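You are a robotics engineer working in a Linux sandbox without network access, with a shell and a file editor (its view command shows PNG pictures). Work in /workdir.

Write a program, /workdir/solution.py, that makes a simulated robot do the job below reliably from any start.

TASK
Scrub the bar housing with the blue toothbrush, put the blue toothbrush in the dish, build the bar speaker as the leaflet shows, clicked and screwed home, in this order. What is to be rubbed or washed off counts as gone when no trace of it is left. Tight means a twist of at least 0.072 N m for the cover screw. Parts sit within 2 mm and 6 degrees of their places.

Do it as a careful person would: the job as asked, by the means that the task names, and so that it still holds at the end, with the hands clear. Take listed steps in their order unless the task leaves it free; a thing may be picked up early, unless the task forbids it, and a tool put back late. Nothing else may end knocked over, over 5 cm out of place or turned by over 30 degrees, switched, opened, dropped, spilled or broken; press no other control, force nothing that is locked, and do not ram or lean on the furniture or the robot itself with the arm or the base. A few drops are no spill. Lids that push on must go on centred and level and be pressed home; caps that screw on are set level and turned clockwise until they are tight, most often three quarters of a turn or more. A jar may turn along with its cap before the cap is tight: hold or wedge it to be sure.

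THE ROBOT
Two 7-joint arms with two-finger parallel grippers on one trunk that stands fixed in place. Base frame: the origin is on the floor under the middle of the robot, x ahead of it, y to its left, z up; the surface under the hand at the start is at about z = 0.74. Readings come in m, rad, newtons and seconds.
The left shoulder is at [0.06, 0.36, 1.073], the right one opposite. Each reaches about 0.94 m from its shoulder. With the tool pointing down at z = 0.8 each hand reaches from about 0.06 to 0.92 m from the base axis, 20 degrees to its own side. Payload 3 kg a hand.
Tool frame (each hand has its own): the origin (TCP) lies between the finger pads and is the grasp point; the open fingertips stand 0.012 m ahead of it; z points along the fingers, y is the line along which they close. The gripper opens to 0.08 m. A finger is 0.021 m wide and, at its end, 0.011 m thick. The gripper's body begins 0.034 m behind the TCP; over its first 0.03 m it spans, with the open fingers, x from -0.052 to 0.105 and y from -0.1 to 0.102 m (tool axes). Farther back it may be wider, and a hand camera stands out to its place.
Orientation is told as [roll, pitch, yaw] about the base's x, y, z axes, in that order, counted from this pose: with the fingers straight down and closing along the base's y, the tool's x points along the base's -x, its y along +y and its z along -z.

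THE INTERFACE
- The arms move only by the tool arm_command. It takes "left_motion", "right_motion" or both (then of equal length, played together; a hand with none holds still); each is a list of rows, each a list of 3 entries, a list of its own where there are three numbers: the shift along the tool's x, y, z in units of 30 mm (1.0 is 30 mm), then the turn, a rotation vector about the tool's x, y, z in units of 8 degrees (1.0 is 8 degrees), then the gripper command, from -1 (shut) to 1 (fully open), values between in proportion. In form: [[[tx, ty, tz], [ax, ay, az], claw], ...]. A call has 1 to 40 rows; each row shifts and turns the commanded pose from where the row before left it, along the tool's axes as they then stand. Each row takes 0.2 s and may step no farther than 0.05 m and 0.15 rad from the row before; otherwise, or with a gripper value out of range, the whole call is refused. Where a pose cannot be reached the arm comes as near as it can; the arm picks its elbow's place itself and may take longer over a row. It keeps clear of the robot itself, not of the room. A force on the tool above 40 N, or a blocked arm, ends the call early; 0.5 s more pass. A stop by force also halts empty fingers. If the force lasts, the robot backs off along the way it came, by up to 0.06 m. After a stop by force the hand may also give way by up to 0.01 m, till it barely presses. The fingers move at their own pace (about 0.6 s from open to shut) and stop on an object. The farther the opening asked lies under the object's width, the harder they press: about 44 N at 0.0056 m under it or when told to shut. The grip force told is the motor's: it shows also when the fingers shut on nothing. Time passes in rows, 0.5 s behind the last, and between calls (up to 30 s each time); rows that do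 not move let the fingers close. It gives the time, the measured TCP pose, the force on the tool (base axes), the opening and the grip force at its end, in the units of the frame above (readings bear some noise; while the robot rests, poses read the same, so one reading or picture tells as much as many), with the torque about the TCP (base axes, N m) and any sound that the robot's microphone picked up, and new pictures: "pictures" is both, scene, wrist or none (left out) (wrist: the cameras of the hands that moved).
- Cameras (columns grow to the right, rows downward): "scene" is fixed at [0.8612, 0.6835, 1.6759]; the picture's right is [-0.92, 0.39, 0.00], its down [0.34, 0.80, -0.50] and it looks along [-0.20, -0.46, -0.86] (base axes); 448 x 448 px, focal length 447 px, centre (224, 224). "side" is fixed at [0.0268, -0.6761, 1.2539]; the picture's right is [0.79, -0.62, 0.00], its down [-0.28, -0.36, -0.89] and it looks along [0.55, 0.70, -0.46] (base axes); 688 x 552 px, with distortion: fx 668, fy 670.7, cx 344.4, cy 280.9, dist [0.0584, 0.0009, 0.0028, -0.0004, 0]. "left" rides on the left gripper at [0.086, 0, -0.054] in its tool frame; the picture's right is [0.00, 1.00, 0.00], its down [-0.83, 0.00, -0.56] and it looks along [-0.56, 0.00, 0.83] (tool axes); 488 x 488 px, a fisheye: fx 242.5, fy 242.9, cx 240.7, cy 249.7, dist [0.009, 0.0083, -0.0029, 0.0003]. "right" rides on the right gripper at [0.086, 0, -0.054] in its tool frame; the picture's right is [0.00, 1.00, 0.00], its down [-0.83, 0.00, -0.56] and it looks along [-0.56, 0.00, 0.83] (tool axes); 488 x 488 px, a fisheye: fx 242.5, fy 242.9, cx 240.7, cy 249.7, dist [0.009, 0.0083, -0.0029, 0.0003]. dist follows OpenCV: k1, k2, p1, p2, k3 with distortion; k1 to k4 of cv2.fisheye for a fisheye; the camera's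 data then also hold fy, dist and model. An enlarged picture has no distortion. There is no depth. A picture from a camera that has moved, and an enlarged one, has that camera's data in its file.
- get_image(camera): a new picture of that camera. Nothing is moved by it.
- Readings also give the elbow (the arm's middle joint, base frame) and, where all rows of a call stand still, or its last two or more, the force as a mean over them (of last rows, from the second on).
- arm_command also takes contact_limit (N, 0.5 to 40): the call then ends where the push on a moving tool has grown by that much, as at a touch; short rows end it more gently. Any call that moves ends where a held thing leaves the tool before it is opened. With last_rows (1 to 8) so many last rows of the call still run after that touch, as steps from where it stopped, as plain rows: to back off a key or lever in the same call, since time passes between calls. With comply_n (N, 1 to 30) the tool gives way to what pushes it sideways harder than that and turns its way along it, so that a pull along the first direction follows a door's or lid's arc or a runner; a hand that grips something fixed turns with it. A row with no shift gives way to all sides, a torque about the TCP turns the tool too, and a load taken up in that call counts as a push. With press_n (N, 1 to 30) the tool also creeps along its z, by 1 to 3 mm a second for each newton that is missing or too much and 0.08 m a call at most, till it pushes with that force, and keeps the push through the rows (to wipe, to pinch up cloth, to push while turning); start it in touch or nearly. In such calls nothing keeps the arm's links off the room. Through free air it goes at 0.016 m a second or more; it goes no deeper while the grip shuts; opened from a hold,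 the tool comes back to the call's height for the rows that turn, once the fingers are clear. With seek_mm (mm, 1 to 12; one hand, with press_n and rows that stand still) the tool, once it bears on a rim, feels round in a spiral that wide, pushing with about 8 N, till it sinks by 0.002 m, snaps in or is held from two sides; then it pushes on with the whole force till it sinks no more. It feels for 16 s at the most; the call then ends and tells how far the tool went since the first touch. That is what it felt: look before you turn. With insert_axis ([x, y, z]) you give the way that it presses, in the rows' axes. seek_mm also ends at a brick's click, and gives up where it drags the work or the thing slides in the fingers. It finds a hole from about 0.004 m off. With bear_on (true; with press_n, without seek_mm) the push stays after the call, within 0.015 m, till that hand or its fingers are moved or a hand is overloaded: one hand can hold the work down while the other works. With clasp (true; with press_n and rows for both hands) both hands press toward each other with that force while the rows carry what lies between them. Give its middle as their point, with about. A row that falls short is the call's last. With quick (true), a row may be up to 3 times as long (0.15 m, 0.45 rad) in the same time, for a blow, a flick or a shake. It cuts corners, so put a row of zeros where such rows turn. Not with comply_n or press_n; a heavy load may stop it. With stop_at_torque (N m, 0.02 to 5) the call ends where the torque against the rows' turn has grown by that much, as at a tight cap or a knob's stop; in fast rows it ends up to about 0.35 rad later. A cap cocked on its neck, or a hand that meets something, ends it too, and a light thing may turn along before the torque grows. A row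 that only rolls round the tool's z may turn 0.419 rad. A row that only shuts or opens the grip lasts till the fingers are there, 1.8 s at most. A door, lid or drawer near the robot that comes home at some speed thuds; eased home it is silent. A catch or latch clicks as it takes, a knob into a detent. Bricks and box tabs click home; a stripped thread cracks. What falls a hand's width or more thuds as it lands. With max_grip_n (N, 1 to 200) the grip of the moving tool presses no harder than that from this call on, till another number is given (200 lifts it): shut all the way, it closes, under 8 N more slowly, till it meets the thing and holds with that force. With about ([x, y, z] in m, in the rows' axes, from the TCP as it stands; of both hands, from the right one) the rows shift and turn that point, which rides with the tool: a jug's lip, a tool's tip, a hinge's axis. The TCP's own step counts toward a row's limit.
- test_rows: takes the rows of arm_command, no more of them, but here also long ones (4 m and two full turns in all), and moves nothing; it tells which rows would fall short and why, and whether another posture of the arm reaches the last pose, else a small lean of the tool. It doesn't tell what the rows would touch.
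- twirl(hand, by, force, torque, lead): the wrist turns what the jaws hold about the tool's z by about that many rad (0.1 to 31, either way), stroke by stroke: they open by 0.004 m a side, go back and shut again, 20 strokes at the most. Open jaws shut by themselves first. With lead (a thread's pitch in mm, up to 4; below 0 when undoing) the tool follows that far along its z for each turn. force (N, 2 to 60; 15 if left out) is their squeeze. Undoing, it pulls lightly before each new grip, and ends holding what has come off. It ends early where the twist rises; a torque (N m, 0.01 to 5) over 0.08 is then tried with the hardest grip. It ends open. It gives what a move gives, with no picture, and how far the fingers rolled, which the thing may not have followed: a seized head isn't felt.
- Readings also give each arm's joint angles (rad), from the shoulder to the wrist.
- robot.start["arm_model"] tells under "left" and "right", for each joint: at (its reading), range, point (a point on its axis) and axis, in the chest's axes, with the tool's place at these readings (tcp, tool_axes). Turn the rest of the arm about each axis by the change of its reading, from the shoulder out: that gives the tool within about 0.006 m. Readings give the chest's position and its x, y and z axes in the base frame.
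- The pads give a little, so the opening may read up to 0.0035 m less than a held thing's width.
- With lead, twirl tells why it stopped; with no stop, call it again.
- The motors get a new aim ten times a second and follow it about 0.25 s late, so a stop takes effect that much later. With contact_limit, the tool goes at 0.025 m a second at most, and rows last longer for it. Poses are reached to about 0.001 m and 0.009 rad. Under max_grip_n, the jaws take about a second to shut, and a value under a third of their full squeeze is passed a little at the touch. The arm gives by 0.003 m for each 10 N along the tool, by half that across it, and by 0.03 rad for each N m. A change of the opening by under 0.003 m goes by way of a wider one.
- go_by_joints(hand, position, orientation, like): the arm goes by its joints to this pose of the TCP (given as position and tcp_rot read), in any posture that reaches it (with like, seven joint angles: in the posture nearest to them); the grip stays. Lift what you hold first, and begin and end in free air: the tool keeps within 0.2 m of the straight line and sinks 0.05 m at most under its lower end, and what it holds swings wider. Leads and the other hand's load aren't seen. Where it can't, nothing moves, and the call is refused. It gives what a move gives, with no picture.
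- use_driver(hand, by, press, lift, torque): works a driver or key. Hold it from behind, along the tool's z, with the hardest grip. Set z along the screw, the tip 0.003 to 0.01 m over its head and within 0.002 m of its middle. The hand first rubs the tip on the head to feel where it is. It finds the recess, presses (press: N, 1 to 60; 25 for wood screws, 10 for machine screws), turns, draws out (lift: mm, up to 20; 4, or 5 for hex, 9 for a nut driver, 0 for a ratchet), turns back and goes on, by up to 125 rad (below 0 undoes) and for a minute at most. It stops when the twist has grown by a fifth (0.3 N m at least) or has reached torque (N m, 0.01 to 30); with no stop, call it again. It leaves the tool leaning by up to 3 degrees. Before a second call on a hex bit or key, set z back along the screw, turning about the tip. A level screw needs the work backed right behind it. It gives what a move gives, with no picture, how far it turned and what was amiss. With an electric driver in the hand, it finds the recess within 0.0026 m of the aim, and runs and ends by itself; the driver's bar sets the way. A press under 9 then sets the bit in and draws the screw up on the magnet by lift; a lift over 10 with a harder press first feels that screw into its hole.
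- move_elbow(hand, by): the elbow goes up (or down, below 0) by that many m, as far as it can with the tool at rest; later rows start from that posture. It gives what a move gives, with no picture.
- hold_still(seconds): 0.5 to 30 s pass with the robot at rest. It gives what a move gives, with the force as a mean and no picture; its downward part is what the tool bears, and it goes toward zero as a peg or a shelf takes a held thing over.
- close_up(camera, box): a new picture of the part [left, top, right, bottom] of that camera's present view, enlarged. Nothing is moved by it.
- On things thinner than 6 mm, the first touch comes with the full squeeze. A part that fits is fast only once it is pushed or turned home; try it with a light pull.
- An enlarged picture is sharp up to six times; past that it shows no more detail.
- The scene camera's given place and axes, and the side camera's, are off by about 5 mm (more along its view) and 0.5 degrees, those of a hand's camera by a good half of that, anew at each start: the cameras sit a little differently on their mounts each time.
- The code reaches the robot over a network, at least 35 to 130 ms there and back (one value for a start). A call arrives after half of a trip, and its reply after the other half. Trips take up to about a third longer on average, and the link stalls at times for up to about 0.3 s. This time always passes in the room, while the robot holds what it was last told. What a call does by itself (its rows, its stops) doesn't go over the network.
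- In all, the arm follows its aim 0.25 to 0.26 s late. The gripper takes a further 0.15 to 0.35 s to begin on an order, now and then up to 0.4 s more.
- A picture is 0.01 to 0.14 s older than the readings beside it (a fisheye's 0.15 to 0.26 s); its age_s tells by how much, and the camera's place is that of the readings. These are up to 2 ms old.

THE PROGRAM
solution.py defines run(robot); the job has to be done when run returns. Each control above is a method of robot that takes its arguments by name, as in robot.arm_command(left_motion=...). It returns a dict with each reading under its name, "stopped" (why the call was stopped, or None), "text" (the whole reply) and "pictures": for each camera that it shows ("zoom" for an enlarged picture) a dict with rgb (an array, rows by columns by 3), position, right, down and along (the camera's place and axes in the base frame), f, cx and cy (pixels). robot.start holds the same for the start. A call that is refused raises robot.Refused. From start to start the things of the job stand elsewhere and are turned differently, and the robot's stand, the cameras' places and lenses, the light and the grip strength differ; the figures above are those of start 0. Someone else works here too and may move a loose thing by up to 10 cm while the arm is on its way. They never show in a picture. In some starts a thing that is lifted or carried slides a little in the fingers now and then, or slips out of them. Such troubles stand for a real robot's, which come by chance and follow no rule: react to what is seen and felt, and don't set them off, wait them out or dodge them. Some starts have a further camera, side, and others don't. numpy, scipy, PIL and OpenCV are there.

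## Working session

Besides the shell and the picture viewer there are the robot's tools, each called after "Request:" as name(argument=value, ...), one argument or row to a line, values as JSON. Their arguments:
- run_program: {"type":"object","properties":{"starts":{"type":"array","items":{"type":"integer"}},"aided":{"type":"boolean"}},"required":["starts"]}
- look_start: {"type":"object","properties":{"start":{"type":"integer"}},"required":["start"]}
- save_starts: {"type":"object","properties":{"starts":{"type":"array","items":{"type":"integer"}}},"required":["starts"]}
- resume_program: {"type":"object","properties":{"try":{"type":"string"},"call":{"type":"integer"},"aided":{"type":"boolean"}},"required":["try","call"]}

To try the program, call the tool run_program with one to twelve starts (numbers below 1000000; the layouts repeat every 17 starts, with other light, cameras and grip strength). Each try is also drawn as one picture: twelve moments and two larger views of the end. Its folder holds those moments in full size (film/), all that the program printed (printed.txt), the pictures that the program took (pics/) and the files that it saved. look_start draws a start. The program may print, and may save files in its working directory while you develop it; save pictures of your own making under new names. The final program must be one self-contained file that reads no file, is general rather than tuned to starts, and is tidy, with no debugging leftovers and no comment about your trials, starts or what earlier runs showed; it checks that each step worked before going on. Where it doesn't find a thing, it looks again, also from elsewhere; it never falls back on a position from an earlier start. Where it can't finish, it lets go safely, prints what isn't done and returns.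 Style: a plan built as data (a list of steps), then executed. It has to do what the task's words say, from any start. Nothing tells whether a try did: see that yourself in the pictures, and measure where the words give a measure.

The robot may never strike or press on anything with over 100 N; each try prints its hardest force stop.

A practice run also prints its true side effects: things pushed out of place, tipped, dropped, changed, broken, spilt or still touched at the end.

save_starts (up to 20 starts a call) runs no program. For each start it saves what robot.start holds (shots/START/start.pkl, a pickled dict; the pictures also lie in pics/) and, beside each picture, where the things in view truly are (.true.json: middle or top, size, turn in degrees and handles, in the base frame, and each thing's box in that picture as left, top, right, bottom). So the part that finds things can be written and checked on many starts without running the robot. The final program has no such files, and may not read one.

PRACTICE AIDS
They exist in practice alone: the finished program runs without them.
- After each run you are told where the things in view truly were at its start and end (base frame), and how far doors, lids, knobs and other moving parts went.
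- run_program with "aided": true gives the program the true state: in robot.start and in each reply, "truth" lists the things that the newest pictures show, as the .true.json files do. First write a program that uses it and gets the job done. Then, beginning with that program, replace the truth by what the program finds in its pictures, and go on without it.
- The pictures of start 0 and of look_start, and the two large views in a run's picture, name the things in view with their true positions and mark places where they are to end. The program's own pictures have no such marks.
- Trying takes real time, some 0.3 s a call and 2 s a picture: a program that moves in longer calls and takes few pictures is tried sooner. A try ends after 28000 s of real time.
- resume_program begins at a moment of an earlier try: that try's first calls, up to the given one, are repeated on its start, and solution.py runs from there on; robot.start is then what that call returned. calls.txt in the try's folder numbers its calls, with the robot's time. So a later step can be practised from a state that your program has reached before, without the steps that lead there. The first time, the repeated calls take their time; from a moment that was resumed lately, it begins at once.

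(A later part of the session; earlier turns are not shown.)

Request:
run_program(
  starts=[49,57,65,33,36,37,79],
)

```text
start 49: the program ran to its end; ended at 381 s after 174 calls; force stops 0; side effects: none; picture: runs/070_start49/film.png
truly, at the start (base frame, m): blue toothbrush middle [0.81, 0.129, 0.758], turned -90.0 degrees; bar housing middle [0.565, -0.03, 0.764], turned -90.0 degrees; bar dish top [0.825, -0.115, 0.744], turned -90.0 degrees; bar cover middle [0.704, 0.014, 0.754], turned -92.0 degrees; driver gasket middle [0.529, 0.362, 0.752], turned -79.0 degrees; bar driver middle [0.933, 0.277, 0.753], turned 49.0 degrees; bass tube middle [0.81, 0.305, 0.755], turned -141.0 degrees; driver gasket middle [0.53, 0.269, 0.752], turned -90.0 degrees; bar driver middle [0.638, 0.3, 0.753], turned -37.0 degrees; bass tube middle [0.751, 0.451, 0.755], turned -138.0 degrees; bar battery middle [0.465, -0.114, 0.749], turned 176.0 degrees; main board middle [0.705, -0.307, 0.755], turned 95.0 degrees; driver clamp middle [0.68, 0.441, 0.751], turned -102.0 degrees; rubber foot middle [0.549, -0.532, 0.747], turned 1.0 degrees; driver clamp middle [0.891, 0.378, 0.751], turned -162.0 degrees; rubber foot middle [0.49, -0.3, 0.747], turned 170.0 degrees
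truly, at the end (base frame, m): blue toothbrush middle [0.81, 0.129, 0.758], turned -90.0 degrees; bar housing middle [0.565, -0.03, 0.764], turned -90.0 degrees; bar dish top [0.825, -0.115, 0.744], turned -90.0 degrees; bar cover middle [0.704, 0.014, 0.754], turned -92.0 degrees; driver gasket middle [0.529, 0.362, 0.752], turned -79.0 degrees; bar driver middle [0.933, 0.277, 0.753], turned 49.0 degrees; bass tube middle [0.81, 0.305, 0.755], turned -141.0 degrees; driver gasket middle [0.53, 0.269, 0.752], turned -90.0 degrees; bar driver middle [0.638, 0.3, 0.753], turned -37.0 degrees; bass tube middle [0.751, 0.451, 0.755], turned -138.0 degrees; bar battery middle [0.465, -0.114, 0.749], turned 176.0 degrees; main board middle [0.564, -0.03, 0.773], turned -90.0 degrees; driver clamp middle [0.68, 0.441, 0.751], turned -102.0 degrees; rubber foot middle [0.549, -0.532, 0.747], turned 1.0 degrees; driver clamp middle [0.891, 0.378, 0.751], turned -162.0 degrees; rubber foot middle [0.49, -0.3, 0.747], turned 170.0 degrees
calls 174 sim 380.9 real 869

start 57: the program ran to its end; ended at 330 s after 153 calls; force stops 0; side effects: none; picture: runs/070_start57/film.png
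truly, at the start (base frame, m): blue toothbrush middle [0.66, 0.229, 0.758], turned -90.0 degrees; bar housing middle [0.415, 0.07, 0.764], turned -90.0 degrees; bar dish top [0.675, -0.015, 0.744], turned -90.0 degrees; bar cover middle [0.548, 0.06, 0.754], turned -86.0 degrees; driver gasket middle [0.383, 0.466, 0.752], turned -88.0 degrees; bar driver middle [0.771, 0.37, 0.753], turned 33.0 degrees; bass tube middle [0.655, 0.531, 0.755], turned -2.0 degrees; driver gasket middle [0.38, 0.369, 0.752], turned -90.0 degrees; bar driver middle [0.579, 0.519, 0.753], turned -99.0 degrees; bass tube middle [0.476, 0.498, 0.755], turned 105.0 degrees; bar battery middle [0.446, -0.41, 0.749], turned -110.0 degrees; main board middle [0.42, -0.282, 0.747], turned 140.0 degrees; driver clamp middle [0.546, 0.399, 0.751], turned 80.0 degrees; rubber foot middle [0.567, -0.303, 0.747], turned -57.0 degrees; driver clamp middle [0.621, 0.443, 0.751], turned -22.0 degrees; rubber foot middle [0.351, -0.363, 0.747], turned -53.0 degrees
truly, at the end (base frame, m): blue toothbrush middle [0.66, 0.229, 0.758], turned -90.0 degrees; bar housing middle [0.415, 0.07, 0.764], turned -90.0 degrees; bar dish top [0.675, -0.015, 0.744], turned -90.0 degrees; bar cover middle [0.548, 0.06, 0.754], turned -86.0 degrees; driver gasket middle [0.383, 0.466, 0.752], turned -88.0 degrees; bar driver middle [0.771, 0.37, 0.753], turned 33.0 degrees; bass tube middle [0.655, 0.531, 0.755], turned -2.0 degrees; driver gasket middle [0.38, 0.369, 0.752], turned -90.0 degrees; bar driver middle [0.579, 0.519, 0.753], turned -99.0 degrees; bass tube middle [0.476, 0.498, 0.755], turned 105.0 degrees; bar battery middle [0.446, -0.41, 0.749], turned -110.0 degrees; main board middle [0.415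, 0.069, 0.773], turned -90.0 degrees; driver clamp middle [0.546, 0.399, 0.751], turned 80.0 degrees; rubber foot middle [0.567, -0.303, 0.747], turned -57.0 degrees; driver clamp middle [0.621, 0.443, 0.751], turned -22.0 degrees; rubber foot middle [0.351, -0.363, 0.747], turned -53.0 degrees
calls 153 sim 329.9 real 779

start 65: the program ran to its end; ended at 1060 s after 518 calls; force stops 0; side effects: none; picture: runs/070_start65/film.png
truly, at the start (base frame, m): blue toothbrush middle [0.81, 0.129, 0.758], turned -90.0 degrees; bar housing middle [0.565, -0.03, 0.764], turned -90.0 degrees; bar dish top [0.825, -0.115, 0.744], turned -90.0 degrees; bar cover middle [0.701, -0.004, 0.754], turned -94.0 degrees; driver gasket middle [0.53, 0.361, 0.752], turned -90.0 degrees; bar driver middle [0.677, 0.423, 0.753], turned -138.0 degrees; bass tube middle [0.84, 0.311, 0.755], turned 23.0 degrees; driver gasket middle [0.533, 0.271, 0.752], turned -92.0 degrees; bar driver middle [0.861, 0.397, 0.753], turned -109.0 degrees; bass tube middle [0.586, 0.21, 0.755], turned 83.0 degrees; bar battery middle [0.57, -0.578, 0.749], turned -105.0 degrees; main board middle [0.558, -0.498, 0.747], turned -76.0 degrees; driver clamp middle [0.669, 0.301, 0.751], turned -39.0 degrees; rubber foot middle [0.574, -0.394, 0.747], turned 78.0 degrees; driver clamp middle [0.565, 0.441, 0.751], turned -179.0 degrees; rubber foot middle [0.48, -0.318, 0.747], turned -157.0 degrees
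truly, at the end (base frame, m): blue toothbrush middle [0.81, 0.129, 0.758], turned -90.0 degrees; bar housing middle [0.564, -0.03, 0.764], turned -90.0 degrees; bar dish top [0.825, -0.115, 0.744], turned -90.0 degrees; bar cover middle [0.564, -0.03, 0.785], turned -90.0 degrees; driver gasket middle [0.53, 0.361, 0.752], turned -90.0 degrees; bar driver middle [0.677, 0.423, 0.753], turned -138.0 degrees; bass tube middle [0.84, 0.311, 0.755], turned 23.0 degrees; driver gasket middle [0.533, 0.271, 0.752], turned -92.0 degrees; bar driver middle [0.861, 0.397, 0.753], turned -109.0 degrees; bass tube middle [0.586, 0.21, 0.755], turned 83.0 degrees; bar battery middle [0.57, -0.578, 0.749], turned -105.0 degrees; main board middle [0.565, -0.03, 0.773], turned -90.0 degrees; driver clamp middle [0.669, 0.301, 0.751], turned -39.0 degrees; rubber foot middle [0.574, -0.394, 0.747], turned 78.0 degrees; driver clamp middle [0.565, 0.441, 0.751], turned -179.0 degrees; rubber foot middle [0.48, -0.318, 0.747], turned -157.0 degrees
calls 518 sim 1059.4 real 1911

start 33: the program ran to its end; ended at 1116 s after 611 calls; force stops 0; side effects: none; picture: runs/070_start33/film.png
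truly, at the start (base frame, m): blue toothbrush middle [0.71, 0.229, 0.758], turned -90.0 degrees; bar housing middle [0.465, 0.07, 0.764], turned -90.0 degrees; bar dish top [0.725, -0.015, 0.744], turned -90.0 degrees; bar cover middle [0.601, 0.067, 0.754], turned -93.0 degrees; driver gasket middle [0.439, 0.462, 0.752], turned -90.0 degrees; bar driver middle [0.609, 0.549, 0.753], turned 141.0 degrees; bass tube middle [0.365, 0.456, 0.755], turned -150.0 degrees; driver gasket middle [0.422, 0.367, 0.752], turned -91.0 degrees; bar driver middle [0.523, 0.357, 0.753], turned 90.0 degrees; bass tube middle [0.588, 0.463, 0.755], turned -162.0 degrees; bar battery middle [0.668, -0.436, 0.749], turned 102.0 degrees; main board middle [0.472, -0.408, 0.747], turned 87.0 degrees; driver clamp middle [0.753, 0.281, 0.751], turned -79.0 degrees; rubber foot middle [0.541, -0.247, 0.747], turned -168.0 degrees; driver clamp middle [0.625, 0.386, 0.751], turned 47.0 degrees; rubber foot middle [0.381, -0.39, 0.747], turned -149.0 degrees
truly, at the end (base frame, m): blue toothbrush middle [0.71, 0.229, 0.758], turned -90.0 degrees; bar housing middle [0.464, 0.071, 0.764], turned -90.0 degrees; bar dish top [0.725, -0.015, 0.744], turned -90.0 degrees; bar cover middle [0.464, 0.072, 0.785], turned -90.0 degrees; driver gasket middle [0.439, 0.462, 0.752], turned -90.0 degrees; bar driver middle [0.609, 0.549, 0.753], turned 141.0 degrees; bass tube middle [0.365, 0.456, 0.755], turned -150.0 degrees; driver gasket middle [0.422, 0.367, 0.752], turned -91.0 degrees; bar driver middle [0.523, 0.357, 0.753], turned 90.0 degrees; bass tube middle [0.588, 0.463, 0.755], turned -162.0 degrees; bar battery middle [0.668, -0.436, 0.749], turned 102.0 degrees; main board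 middle [0.472, -0.408, 0.747], turned 87.0 degrees; driver clamp middle [0.753, 0.281, 0.751], turned -79.0 degrees; rubber foot middle [0.541, -0.247, 0.747], turned -168.0 degrees; driver clamp middle [0.625, 0.386, 0.751], turned 47.0 degrees; rubber foot middle [0.381, -0.39, 0.747], turned -149.0 degrees
FAILED at 22 fit the screw
calls 611 sim 1116.3 real 2001

start 36: the program ran to its end; ended at 935 s after 476 calls; force stops 0; side effects: none; picture: runs/070_start36/film.png
truly, at the start (base frame, m): blue toothbrush middle [0.81, 0.129, 0.758], turned -90.0 degrees; bar housing middle [0.565, -0.03, 0.764], turned -90.0 degrees; bar dish top [0.825, -0.115, 0.744], turned -90.0 degrees; bar cover middle [0.697, -0.032, 0.754], turned -94.0 degrees; driver gasket middle [0.53, 0.361, 0.752], turned -90.0 degrees; bar driver middle [0.625, 0.407, 0.753], turned 110.0 degrees; bass tube middle [0.741, 0.275, 0.755], turned 152.0 degrees; driver gasket middle [0.531, 0.272, 0.752], turned -82.0 degrees; bar driver middle [0.656, 0.304, 0.753], turned -62.0 degrees; bass tube middle [0.726, 0.392, 0.755], turned 98.0 degrees; bar battery middle [0.602, -0.383, 0.749], turned -131.0 degrees; main board middle [0.518, -0.284, 0.756], turned 107.0 degrees; driver clamp middle [0.697, 0.217, 0.751], turned -29.0 degrees; rubber foot middle [0.609, -0.477, 0.747], turned -50.0 degrees; driver clamp middle [0.905, 0.289, 0.751], turned -32.0 degrees; rubber foot middle [0.567, -0.564, 0.747], turned 35.0 degrees
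truly, at the end (base frame, m): blue toothbrush middle [0.81, 0.129, 0.758], turned -90.0 degrees; bar housing middle [0.565, -0.03, 0.764], turned -90.0 degrees; bar dish top [0.825, -0.115, 0.744], turned -90.0 degrees; bar cover middle [0.565, -0.031, 0.785], turned -90.0 degrees; driver gasket middle [0.566, 0.088, 0.755], turned -133.0 degrees; bar driver middle [0.625, 0.407, 0.753], turned 110.0 degrees; bass tube middle [0.741, 0.275, 0.755], turned 152.0 degrees; driver gasket middle [0.564, -0.147, 0.755], turned -112.0 degrees; bar driver middle [0.656, 0.304, 0.753], turned -62.0 degrees; bass tube middle [0.726, 0.392, 0.755], turned 98.0 degrees; bar battery middle [0.602, -0.383, 0.749], turned -131.0 degrees; main board middle [0.518, -0.284, 0.756], turned 107.0 degrees; driver clamp middle [0.697, 0.217, 0.751], turned -29.0 degrees; rubber foot middle [0.609, -0.477, 0.747], turned -50.0 degrees; driver clamp middle [0.905, 0.289, 0.751], turned -32.0 degrees; rubber foot middle [0.567, -0.564, 0.747], turned 35.0 degrees
/workdir/dev/wrap.py:39: UserWarning: Gimbal lock detected. Setting third angle to zero since it is not possible to uniquely determine all angles.
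  if after: after(r,*a,**k)
calls 476 sim 934.5 real 1657

start 37: the program ran to its end; ended at 1032 s after 576 calls; force stops 0; side effects: none; picture: runs/070_start37/film.png
truly, at the start (base frame, m): blue toothbrush middle [0.81, 0.129, 0.758], turned -90.0 degrees; bar housing middle [0.565, -0.03, 0.764], turned -90.0 degrees; bar dish top [0.825, -0.115, 0.744], turned -90.0 degrees; bar cover middle [0.691, -0.046, 0.754], turned -90.0 degrees; driver gasket middle [0.538, 0.366, 0.752], turned -90.0 degrees; bar driver middle [0.642, 0.359, 0.753], turned -9.0 degrees; bass tube middle [0.639, 0.459, 0.755], turned -14.0 degrees; driver gasket middle [0.53, 0.269, 0.752], turned -90.0 degrees; bar driver middle [0.611, 0.248, 0.753], turned 72.0 degrees; bass tube middle [0.684, 0.47, 0.755], turned -6.0 degrees; bar battery middle [0.876, -0.42, 0.749], turned 92.0 degrees; main board middle [0.523, -0.488, 0.747], turned -89.0 degrees; driver clamp middle [0.863, 0.378, 0.751], turned -112.0 degrees; rubber foot middle [0.634, -0.384, 0.747], turned -83.0 degrees; driver clamp middle [0.79, 0.297, 0.751], turned -76.0 degrees; rubber foot middle [0.583, -0.287, 0.747], turned -111.0 degrees
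truly, at the end (base frame, m): blue toothbrush middle [0.81, 0.129, 0.758], turned -90.0 degrees; bar housing middle [0.565, -0.03, 0.764], turned -90.0 degrees; bar dish top [0.825, -0.115, 0.744], turned -90.0 degrees; bar cover middle [0.565, -0.03, 0.785], turned -90.0 degrees; driver gasket middle [0.564, 0.089, 0.755], turned -120.0 degrees; bar driver middle [0.565, 0.087, 0.771], turned -90.0 degrees; bass tube middle [0.566, -0.211, 0.768], turned -74.0 degrees; driver gasket middle [0.566, -0.148, 0.755], turned -89.0 degrees; bar driver middle [0.565, -0.148, 0.771], turned -89.0 degrees; bass tube middle [0.565, 0.151, 0.768], turned -50.0 degrees; bar battery middle [0.876, -0.42, 0.749], turned 92.0 degrees; main board middle [0.565, -0.03, 0.773], turned -90.0 degrees; driver clamp middle [0.565, 0.088, 0.782], turned -90.0 degrees; rubber foot middle [0.566, -0.211, 0.801], turned -67.0 degrees; driver clamp middle [0.566, -0.148, 0.782], turned -90.0 degrees; rubber foot middle [0.565, 0.151, 0.801], turned -81.0 degrees
calls 576 sim 1032.1 real 1829

start 79: the program ran to its end; ended at 826 s after 372 calls; force stops 0; side effects: none; picture: runs/070_start79/film.png
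truly, at the start (base frame, m): blue toothbrush middle [0.86, 0.179, 0.758], turned -90.0 degrees; bar housing middle [0.615, 0.02, 0.764], turned -90.0 degrees; bar dish top [0.875, -0.065, 0.744], turned -90.0 degrees; bar cover middle [0.749, 0.002, 0.754], turned -88.0 degrees; driver gasket middle [0.579, 0.411, 0.752], turned -86.0 degrees; bar driver middle [0.829, 0.343, 0.753], turned -18.0 degrees; bass tube middle [0.767, 0.447, 0.755], turned 117.0 degrees; driver gasket middle [0.578, 0.317, 0.752], turned -97.0 degrees; bar driver middle [0.7, 0.373, 0.753], turned 128.0 degrees; bass tube middle [0.906, 0.464, 0.755], turned -124.0 degrees; bar battery middle [0.642, -0.25, 0.749], turned -163.0 degrees; main board middle [0.556, -0.268, 0.755], turned 15.0 degrees; driver clamp middle [0.821, 0.491, 0.751], turned -101.0 degrees; rubber foot middle [0.537, -0.462, 0.747], turned 95.0 degrees; driver clamp middle [0.663, 0.489, 0.751], turned 52.0 degrees; rubber foot middle [0.653, -0.442, 0.747], turned 40.0 degrees
truly, at the end (base frame, m): blue toothbrush middle [0.892, -0.061, 0.753], turned -91.0 degrees; bar housing middle [0.614, 0.02, 0.764], turned -90.0 degrees; bar dish top [0.875, -0.065, 0.744], turned -90.0 degrees; bar cover middle [0.749, 0.002, 0.754], turned -88.0 degrees; driver gasket middle [0.614, 0.138, 0.755], turned -116.0 degrees; bar driver middle [0.614, -0.097, 0.771], turned -90.0 degrees; bass tube middle [0.767, 0.447, 0.755], turned 117.0 degrees; driver gasket middle [0.614, -0.098, 0.755], turned -127.0 degrees; bar driver middle [0.614, 0.137, 0.771], turned -90.0 degrees; bass tube middle [0.906, 0.464, 0.755], turned -124.0 degrees; bar battery middle [0.642, -0.25, 0.749], turned -163.0 degrees; main board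 middle [0.556, -0.268, 0.755], turned 15.0 degrees; driver clamp middle [0.614, 0.138, 0.782], turned -90.0 degrees; rubber foot middle [0.537, -0.462, 0.747], turned 95.0 degrees; driver clamp middle [0.614, -0.098, 0.782], turned -90.0 degrees; rubber foot middle [0.653, -0.442, 0.747], turned 40.0 degrees
calls 372 sim 825.7 real 1459
```

```bash
cd /workdir; for s in 49 57 65 33 36 37 79; do echo "== $s"; grep -E "STEP|SETBACK|FAILED|shove|poke|unwind|stopped|Traceback" runs/070_start$s/log.txt | cut -c1-170; done
```

```text
== 49
   0    0    0 STEP 0 look around
  66  140  591 STEP 7 fit the main board
 144  330  808 STEP 10 fit the blue plug
== 57
   0    0    0 STEP 0 look around
  66  134  574 STEP 7 fit the main board
  97  214  643 STEP 10 fit the blue plug
== 65
   0    0    0 STEP 0 look around
  64  141  602 STEP 7 fit the main board
  72  190  633 SETBACK the main board is no longer where it was seen
 108  248  702 STEP 10 fit the blue plug
 144  307  771 STEP 16 fit the cover
 183  374  854 STEP 19 fit the screw
 212  433  916 STEP 20 fit the screw
 243  486  978 STEP 21 fit the screw
 273  541 1051 STEP 22 fit the screw
== 33
   0    0    0 STEP 0 look around
  65  133  595 STEP 16 fit the cover
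 102  226  687 STEP 19 fit the screw
 123  268  737    . arm r 8 press=2 seek_=3 [505.8 250.6  53.5] [ -0.5   1.  179.8] F [-1.2 -0.2  0.6] o7.8 q37,62,26  the right tool went since the first touch: [-0.0018
 134  281  752 STEP 20 fit the screw
 167  339  815 STEP 21 fit the screw
 201  398  882 STEP 22 fit the screw
 386  795 1572 SETBACK the right arm fell short of a pose
 392  800 1582 SETBACK the right arm fell short of a pose
 395  802 1586 SETBACK the right arm cannot take the pose that was planned
 398  807 1594 SETBACK the right arm fell short of a pose
 399  808 1595 SETBACK the right arm fell short of a pose
 404  810 1599 SETBACK the right arm fell short of a pose
 405  811 1601 SETBACK the right arm fell short of a pose
 407  811 1602 SETBACK the right arm cannot take the pose that was planned
 408  812 1604 SETBACK the right arm fell short of a pose
 409  813 1605 SETBACK the right arm fell short of a pose
 414  816 1610 SETBACK the right arm fell short of a pose
 415  818 1613 SETBACK the right arm fell short of a pose
 417  818 1614 SETBACK the right arm cannot take the pose that was planned
 420  821 1618 SETBACK the right arm fell short of a pose
 421  822 1620 SETBACK the right arm fell short of a pose
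 426  825 1624 SETBACK the right arm fell short of a pose
 427  826 1625 SETBACK the right arm fell short of a pose
 429  826 1626 SETBACK the right arm cannot take the pose that was planned
 432  829 1632 SETBACK the right arm fell short of a pose
 438  834 1640 SETBACK the right arm fell short of a pose
 441  836 1644 SETBACK the right arm cannot take the pose that was planned
 444  840 1650 SETBACK the right arm fell short of a pose
 445  841 1651 SETBACK the right arm fell short of a pose
 450  843 1655 SETBACK the right arm fell short of a pose
 451  844 1656 SETBACK the right arm fell short of a pose
 453  844 1657 SETBACK the right arm cannot take the pose that was planned
 456  847 1662 SETBACK the right arm fell short of a pose
 457  849 1664 SETBACK the right arm fell short of a pose
 462  852 1669 SETBACK the right arm fell short of a pose
 465  853 1672 SETBACK the right arm cannot take the pose that was planned
 468  858 1678 SETBACK the right arm fell short of a pose
 469  858 1679 SETBACK the right arm fell short of a pose
 474  861 1683 SETBACK the right arm fell short of a pose
 475  862 1684 SETBACK the right arm fell short of a pose
 477  862 1685 SETBACK the right arm cannot take the pose that was planned
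 480  865 1690 SETBACK the right arm fell short of a pose
 481  867 1693 SETBACK the right arm fell short of a pose
 486  870 1698 SETBACK the right arm fell short of a pose
 489  872 1702 SETBACK the right arm cannot take the pose that was planned
 492  876 1709 SETBACK the right arm fell short of a pose
 493  877 1710 SETBACK the right arm fell short of a pose
 498  879 1716 SETBACK the right arm fell short of a pose
 499  880 1718 SETBACK the right arm fell short of a pose
 501  880 1719 SETBACK the right arm cannot take the pose that was planned
 504  884 1725 SETBACK the right arm fell short of a pose
 505  886 1728 SETBACK the right arm fell short of a pose
 510  889 1736 SETBACK the right arm fell short of a pose
 513  890 1740 SETBACK the right arm cannot take the pose that was planned
 517  895 1749 SETBACK the screw slipped out of the fingers
 520  905 1758 SETBACK the right arm fell short of a pose
 521  906 1759 SETBACK the right arm fell short of a pose
 572 1022 1894 SETBACK the screw is not to be seen
 611 1116 2001 SETBACK the screw is not to be seen
== 36
   0    0    1 STEP 0 look around
  64  138  513 STEP 5 fit the gasket
  93  210  609 STEP 6 fit the gasket
 121  253  661 STEP 16 fit the cover
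 159  317  743 STEP 19 fit the screw
 188  369  802 STEP 20 fit the screw
 218  420  859 STEP 21 fit the screw
 249  473  922 STEP 22 fit the screw
 362  710 1369    . arm r 8 press=3 seek_=3 [ 773.6 -321.4  203.3] [ 1.3  1.1 89.8] F [-0.3 -0.2 -1.8] o42.2 q-5,38,11  the right tool went since the first touch: [0.0041
 379  741 1405    . arm r 13 [ 750.  -531.9   57.5] [ -0.4 -18.   64. ] F [-0.7 -1.1  0.7] o0.1 q-31,50,17  stopped in row 7 (right hand): the held thing left the tool; t
 380  742 1406 SETBACK the screw slipped out of the fingers
 401  785 1461    . arm r 1 [ 852.8 -551.1   27.8] [ -6.1 -12.6  50.3] F [0.7 0.  0.7] o19.0 q-21,71,12  the right forearm leant on something, up to 43 N hardest press of
 401  785 1461 SETBACK the right arm did not get through: stopped in row 1 (right hand): the arm was blocked (forearm on something outside); the commanded pose is now the
 420  828 1514 SETBACK the fingers missed the screw
== 37
   0    0    0 STEP 0 look around
  66  141  614 STEP 5 fit the gasket
  98  217  680 STEP 6 fit the gasket
 136  273  751 SETBACK the gasket does not go home
 169  330  815 STEP 7 fit the main board
 192  376  863    . arm r 8 press=3 seek_=3 [554.4 -15.8  47.4] [-0.3  0.7 90.2] F [-0.2 -0.5  0.8] o14.8 q20,36,15  the right tool went since the first touch: [-0.0015, 
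 193  388  881    . arm r 8 press=3 seek_=3 [557.1 -16.2  47. ] [-0.6  0.6 90. ] F [0.6 0.6 0.2] o14.8 q20,37,15  the right tool went since the first touch: [0.0027, -0.0
 213  412  916 STEP 8 fit the driver
 246  466  980 STEP 9 fit the driver
 277  518 1056 STEP 10 fit the blue plug
 316  586 1161 STEP 11 fit the clamp
 346  636 1231 STEP 12 fit the clamp
 376  685 1302 STEP 13 fit the bass tube
 406  735 1375 STEP 14 fit the bass tube
 436  786 1448 STEP 15 measure the housing
 449  814 1489 STEP 16 fit the cover
 489  882 1598 STEP 17 fit the rubber foot
 532  955 1704 STEP 18 fit the rubber foot
== 79
   0    0    0 STEP 0 look around
  67  142  620 STEP 1 find the dirt
  67  142  623 STEP 2 scrub the housing
 127  346  834 SETBACK some dirt is left
 178  512 1029 STEP 3 put the toothbrush in the dish
 195  552 1083 STEP 5 fit the gasket
 224  598 1149 STEP 6 fit the gasket
 256  646 1221 STEP 8 fit the driver
 285  695 1294 STEP 9 fit the driver
 316  744 1358 STEP 11 fit the clamp
 343  784 1406 STEP 12 fit the clamp
```

```bash
cd /workdir; awk '$1>=345 && $1<=410' runs/070_start33/log.txt | cut -c1-420
```

```text
 346  712 1460   pic v076 right
 346  712 1460   fit electric driver [ 669.7 -223.4   76.4   -0.     0.    -0.1] d [-0.   0.2 -0.1  0.1  0.   0.1] e0.80 c0.62 o1.00 n1203  v076
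 346  712 1461   fit tool block [ 670.4 -264.5    0.     0.     0.    -0.1] d [ 0.3  0.9  0.   0.   0.  -0. ] e0.82 c0.91 o1.00 n740  v076
 347  714 1462    . arm r 2 [ 670.  -223.7  277.7] [ 0.3  0.3 90.2] F [-0.5  0.1 -3.4] o42.1 q4,16,9 
 348  715 1464    . arm r 2 conta=3 [ 671.2 -222.1  273. ] [ 0.3  0.3 90.2] F [-0.4  0.1 -3.3] o42.1 q4,17,9 
 349  722 1476    . arm r 35 conta=3 [ 670.9 -222.1  207.6] [ 0.3  0.3 90.2] F [ 0.2 -0.5 -3.1] o42.1 q5,21,9 TOUCH
 350  724 1480    . arm r 8 press=3 [ 671.1 -222.   207.6] [ 0.4  0.3 90.2] F [-0.3  0.1 -0.2] o42.1 q5,22,9 
 352  727 1483    . arm r 1 [ 671.1 -222.   207.6] [ 0.4  0.3 90.2] F [0.4 0.9 0. ] o64.1 q5,22,9 
 353  728 1484    . arm r 2 [ 670.7 -221.7  259.4] [ 0.4  0.3 90.1] F [-0.6 -0.2  0.2] o64.1 q4,18,10 
 353  728 1485   grasp screw right none
 353  728 1486   grasp screw left none
 354  733 1491    . arm r 13 [ 542.8 -502.4  150.3] [-0.2 23.7 -0.3] F [ 0.  -0.5 -0.1] o64.1 q-4,20,-10 
 356  735 1494   pic v077 right
 356  735 1496   grasp screw right none
 356  735 1497   grasp screw left none
 356  735 1498   grasp screw right [  0.   11.3  15.9   0.  -38.  -90. ] open 19 cost 16.6
 357  740 1502    . arm r 1 [ 542.9 -502.1  150.5] [-0.2 23.7 -0.2] F [-0.1 -0.3 -0.5] o18.7 q-4,20,-10 
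 358  743 1504    . arm r 12 [ 757.2 -368.9   85.5] [  0.   40.8 -81.3] F [ 0.8  0.5 -0.9] o18.7 q-8,53,-3 
 359  745 1506    . arm r 6 conta=6 [ 758.4 -367.5   56.5] [  0.2  40.7 -81.2] F [-1.   0.4  0.7] o18.7 q-8,57,-3 
 361  747 1509   pic v078 right
 361  747 1510   fit screw [ 755.8 -355.4    2.5   79.1   -0.1   12.2] d [ 0.1 -0.6  0.   0.3 -0.1  3.3] e0.63 c0.66 o0.90 n769  v075 v078
 362  748 1511    . arm r 1 [ 758.5 -368.2   46.4] [  0.3  40.7 -77.9] F [-0.1  0.1 -0.8] o18.7 q-8,59,-2 
 363  750 1512    . arm r 6 conta=4 [ 760.  -368.8   16.9] [  0.3  40.7 -78. ] F [-0.6 -0.5 -0.8] o18.7 q-8,63,-2 
 364  751 1513    . arm r 1 [ 759.9 -368.7   16.8] [  0.2  40.7 -78. ] F [-0.5 -0.1  0.4] o18.7 q-8,63,-2 
 365  752 1515    . arm r 1 [ 759.9 -368.7   16.9] [  0.2  40.7 -78. ] F [-0.2  1.  -0.7] o8.0 q-8,63,-2 
 367  757 1523    . arm r 14 [ 484.4 -506.7   58.9] [   0.5   40.5 -104.7] F [-0.3  0.8  0. ] o8.0 q-19,23,-11 
 368  759 1525    . arm r 6 conta=6 [ 486.9 -508.7   30.1] [   0.5   40.5 -105.1] F [0.2 0.3 0. ] o8.0 q-19,28,-10 
 370  761 1529   pic v079 right
 370  761 1529   fit screw [ 491.1 -494.7   16.4   79.2   -0.6  -15.6] d [ 0.4  0.7  0.5  0.2 -0.3 -0.1] e0.53 c0.41 o1.00 n338  v079
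 371  763 1532    . arm r 9 conta=3 [ 487.  -509.7   16.5] [   0.4   40.5 -105.2] F [0.5 0.3 0.4] o8.0 q-20,30,-10 TOUCH
 373  766 1535    . arm r 1 [ 486.9 -509.7   16.6] [   0.2   40.2 -105. ] F [-1.2  0.2 -0.4] o10.9 q-20,30,-10 
 374  767 1535    . arm r 2 [ 487.5 -509.1   67.7] [   0.1   40.1 -105.1] F [0.  0.4 0. ] o10.9 q-19,22,-11 
 375  770 1539    . arm r 15 [ 545.4 -503.4   90.2] [ 0.  24.2  0.1] F [ 0.  -1.3 -0.6] o10.9 q-4,27,-11 
 377  772 1542   pic v080 right
 377  772 1544   search screw | [ 490.7 -494.8    2.5   78.9   -0.1  -14.4] e0.64 c0.67 q0.40 v080
 377  772 1545   grasp screw right [ 0.   8.8 17.9 -0.  75.  90. ] open 19 cost 12.5
 378  776 1548    . arm r 1 [ 545.3 -503.3   90.2] [ 0.  24.1  0.5] F [-1.2  0.2 -0.2] o19.0 q-4,27,-11 
 379  779 1551    . arm r 11 [ 486.9 -509.5   55.2] [ 0.2 -3.8 75.9] F [ 0.2  1.  -0.1] o19.0 q-29,19,8 
 381  781 1553   pic v081 right
 381  781 1554   fit screw [ 490.9 -494.9    2.6   77.6   -0.1  -15.7] d [ 0.2 -0.1  0.2 -1.2  0.3 -1.3] e0.64 c0.60 o0.90 n1271  v080 v081
 382  782 1555    . arm r 1 [ 486.9 -510.    45.1] [ 0.2 -2.4 74.7] F [-0.7  0.   0.2] o19.0 q-26,20,6 
 383  784 1557    . arm r 6 conta=4 [ 486.8 -509.4   15.8] [ 0.2 -2.4 74.8] F [0.1 0.1 0.1] o19.0 q-25,25,5 
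 384  785 1558    . arm r 1 [ 486.7 -509.4   15.7] [ 0.2 -2.4 74.8] F [-0.1 -0.3  0.3] o7.9 q-25,25,5 
 386  795 1572    . arm r 36 [ 430.7 -201.8  105.9] [  53.5   26.8 -107.6] F [0.4 0.5 0.5] o7.9 q138,82,-61  right hand out of reach, approached as far as the arm can: row 28 (row 28: the arm would meet the robot's body; short by 0.004 m and 0.035 rad)
 386  795 1572 SETBACK the right arm fell short of a pose
 387  797 1575    . arm r 6 [ 430.5 -202.9  362.4] [  53.6   27.1 -107.6] F [ 0.4 -0.4  0.3] o7.9 q164,56,-116 
 390  798 1577    . arm r 1 [ 430.6 -202.7  362.4] [  53.7   27.2 -107.6] F [-0.3 -0.4  0.5] o7.9 q164,56,-116 
 392  800 1582    . arm r 11 [ 422.  -152.4  216.8] [  47.4   55.9 -126.9] F [ 0.3 -0.1  0.4] o7.9 q146,76,-76  right hand out of reach, approached as far as the arm can: row 6 (row 6: the arm would meet the robot's body; short by 0.018 m and 0.07 rad)
 392  800 1582 SETBACK the right arm fell short of a pose
 393  802 1584    . arm r 4 [ 422.5 -152.9  359.7] [  46.9   55.6 -127.2] F [ 0.1 -0.2 -0.7] o7.9 q157,54,-104 
 395  802 1586 SETBACK the right arm cannot take the pose that was planned
 396  803 1588    . arm r 1 [ 422.6 -152.9  360.7] [  47.3   55.8 -127. ] F [-0.5  0.7 -0.3] o7.9 q157,54,-104 
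 398  807 1594    . arm r 35 [ 455.8 -335.2  201. ] [-24.2  23.6 133.7] F [-0.4 -0.3 -0.1] o7.9 q164,11,-145  right hand out of reach, approached as far as the arm can: row 18 (row 18: joint 1, 7 at its end (1 is at the shoulder); short by 0.006 m and 0.035 ra
 398  807 1594 SETBACK the right arm fell short of a pose
 399  808 1595    . arm r 4 [ 455.6 -334.4  203. ] [-24.3  23.7 133.2] F [-0.3  0.3  0. ] o7.9 q164,11,-145  right hand out of reach, approached as far as the arm can: row 1 (row 1: joint 1, 7 at its end (1 is at the shoulder); short by 0.037 m and 0.0 rad)
 399  808 1595 SETBACK the right arm fell short of a pose
 402  809 1598    . arm r 1 [ 455.9 -335.   203.1] [-24.3  23.8 133.2] F [-0.1  0.5  0.1] o7.9 q164,11,-145 
 404  810 1599    . arm r 17 [ 458.6 -345.5  191.9] [-24.6  21.2 130. ] F [ 0.5 -0.1 -0.6] o7.9 q164,8,-147  right hand out of reach, approached as far as the arm can: row 2 (row 2: joint 1, 7 at its end (1 is at the shoulder); short by 0.013 m and 0.087 rad)
 404  810 1599 SETBACK the right arm fell short of a pose
 405  811 1601    . arm r 4 [ 458.9 -345.   194.7] [-24.5  21.7 130. ] F [ 0.2  0.1 -0.2] o7.9 q163,9,-146  right hand out of reach, approached as far as the arm can: row 1 (row 1: joint 1, 7 at its end (1 is at the shoulder); short by 0.04 m and 0.0 rad)
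 405  811 1601 SETBACK the right arm fell short of a pose
 407  811 1602 SETBACK the right arm cannot take the pose that was planned
 408  812 1604    . arm r 1 [ 460.  -344.6  196.5] [-24.5  21.7 129.5] F [-0.2  0.3  0.9] o7.9 q165,9,-147  right hand out of reach, approached as far as the arm can: row 1 (row 1: joint 1, 7 at its end (1 is at the shoulder); short by 0.007 m and 0.0 rad)
 408  812 1604 SETBACK the right arm fell short of a pose
 409  813 1605    . arm r 4 [ 459.5 -344.3  199.3] [-25.   22.3 129.3] F [-0.8  0.8  0.3] o7.9 q162,10,-145  right hand out of reach, approached as far as the arm can: row 1 (row 1: joint 1, 7 at its end (1 is at the shoulder); short by 0.039 m and 0.0 rad)
 409  813 1605 SETBACK the right arm fell short of a pose
```

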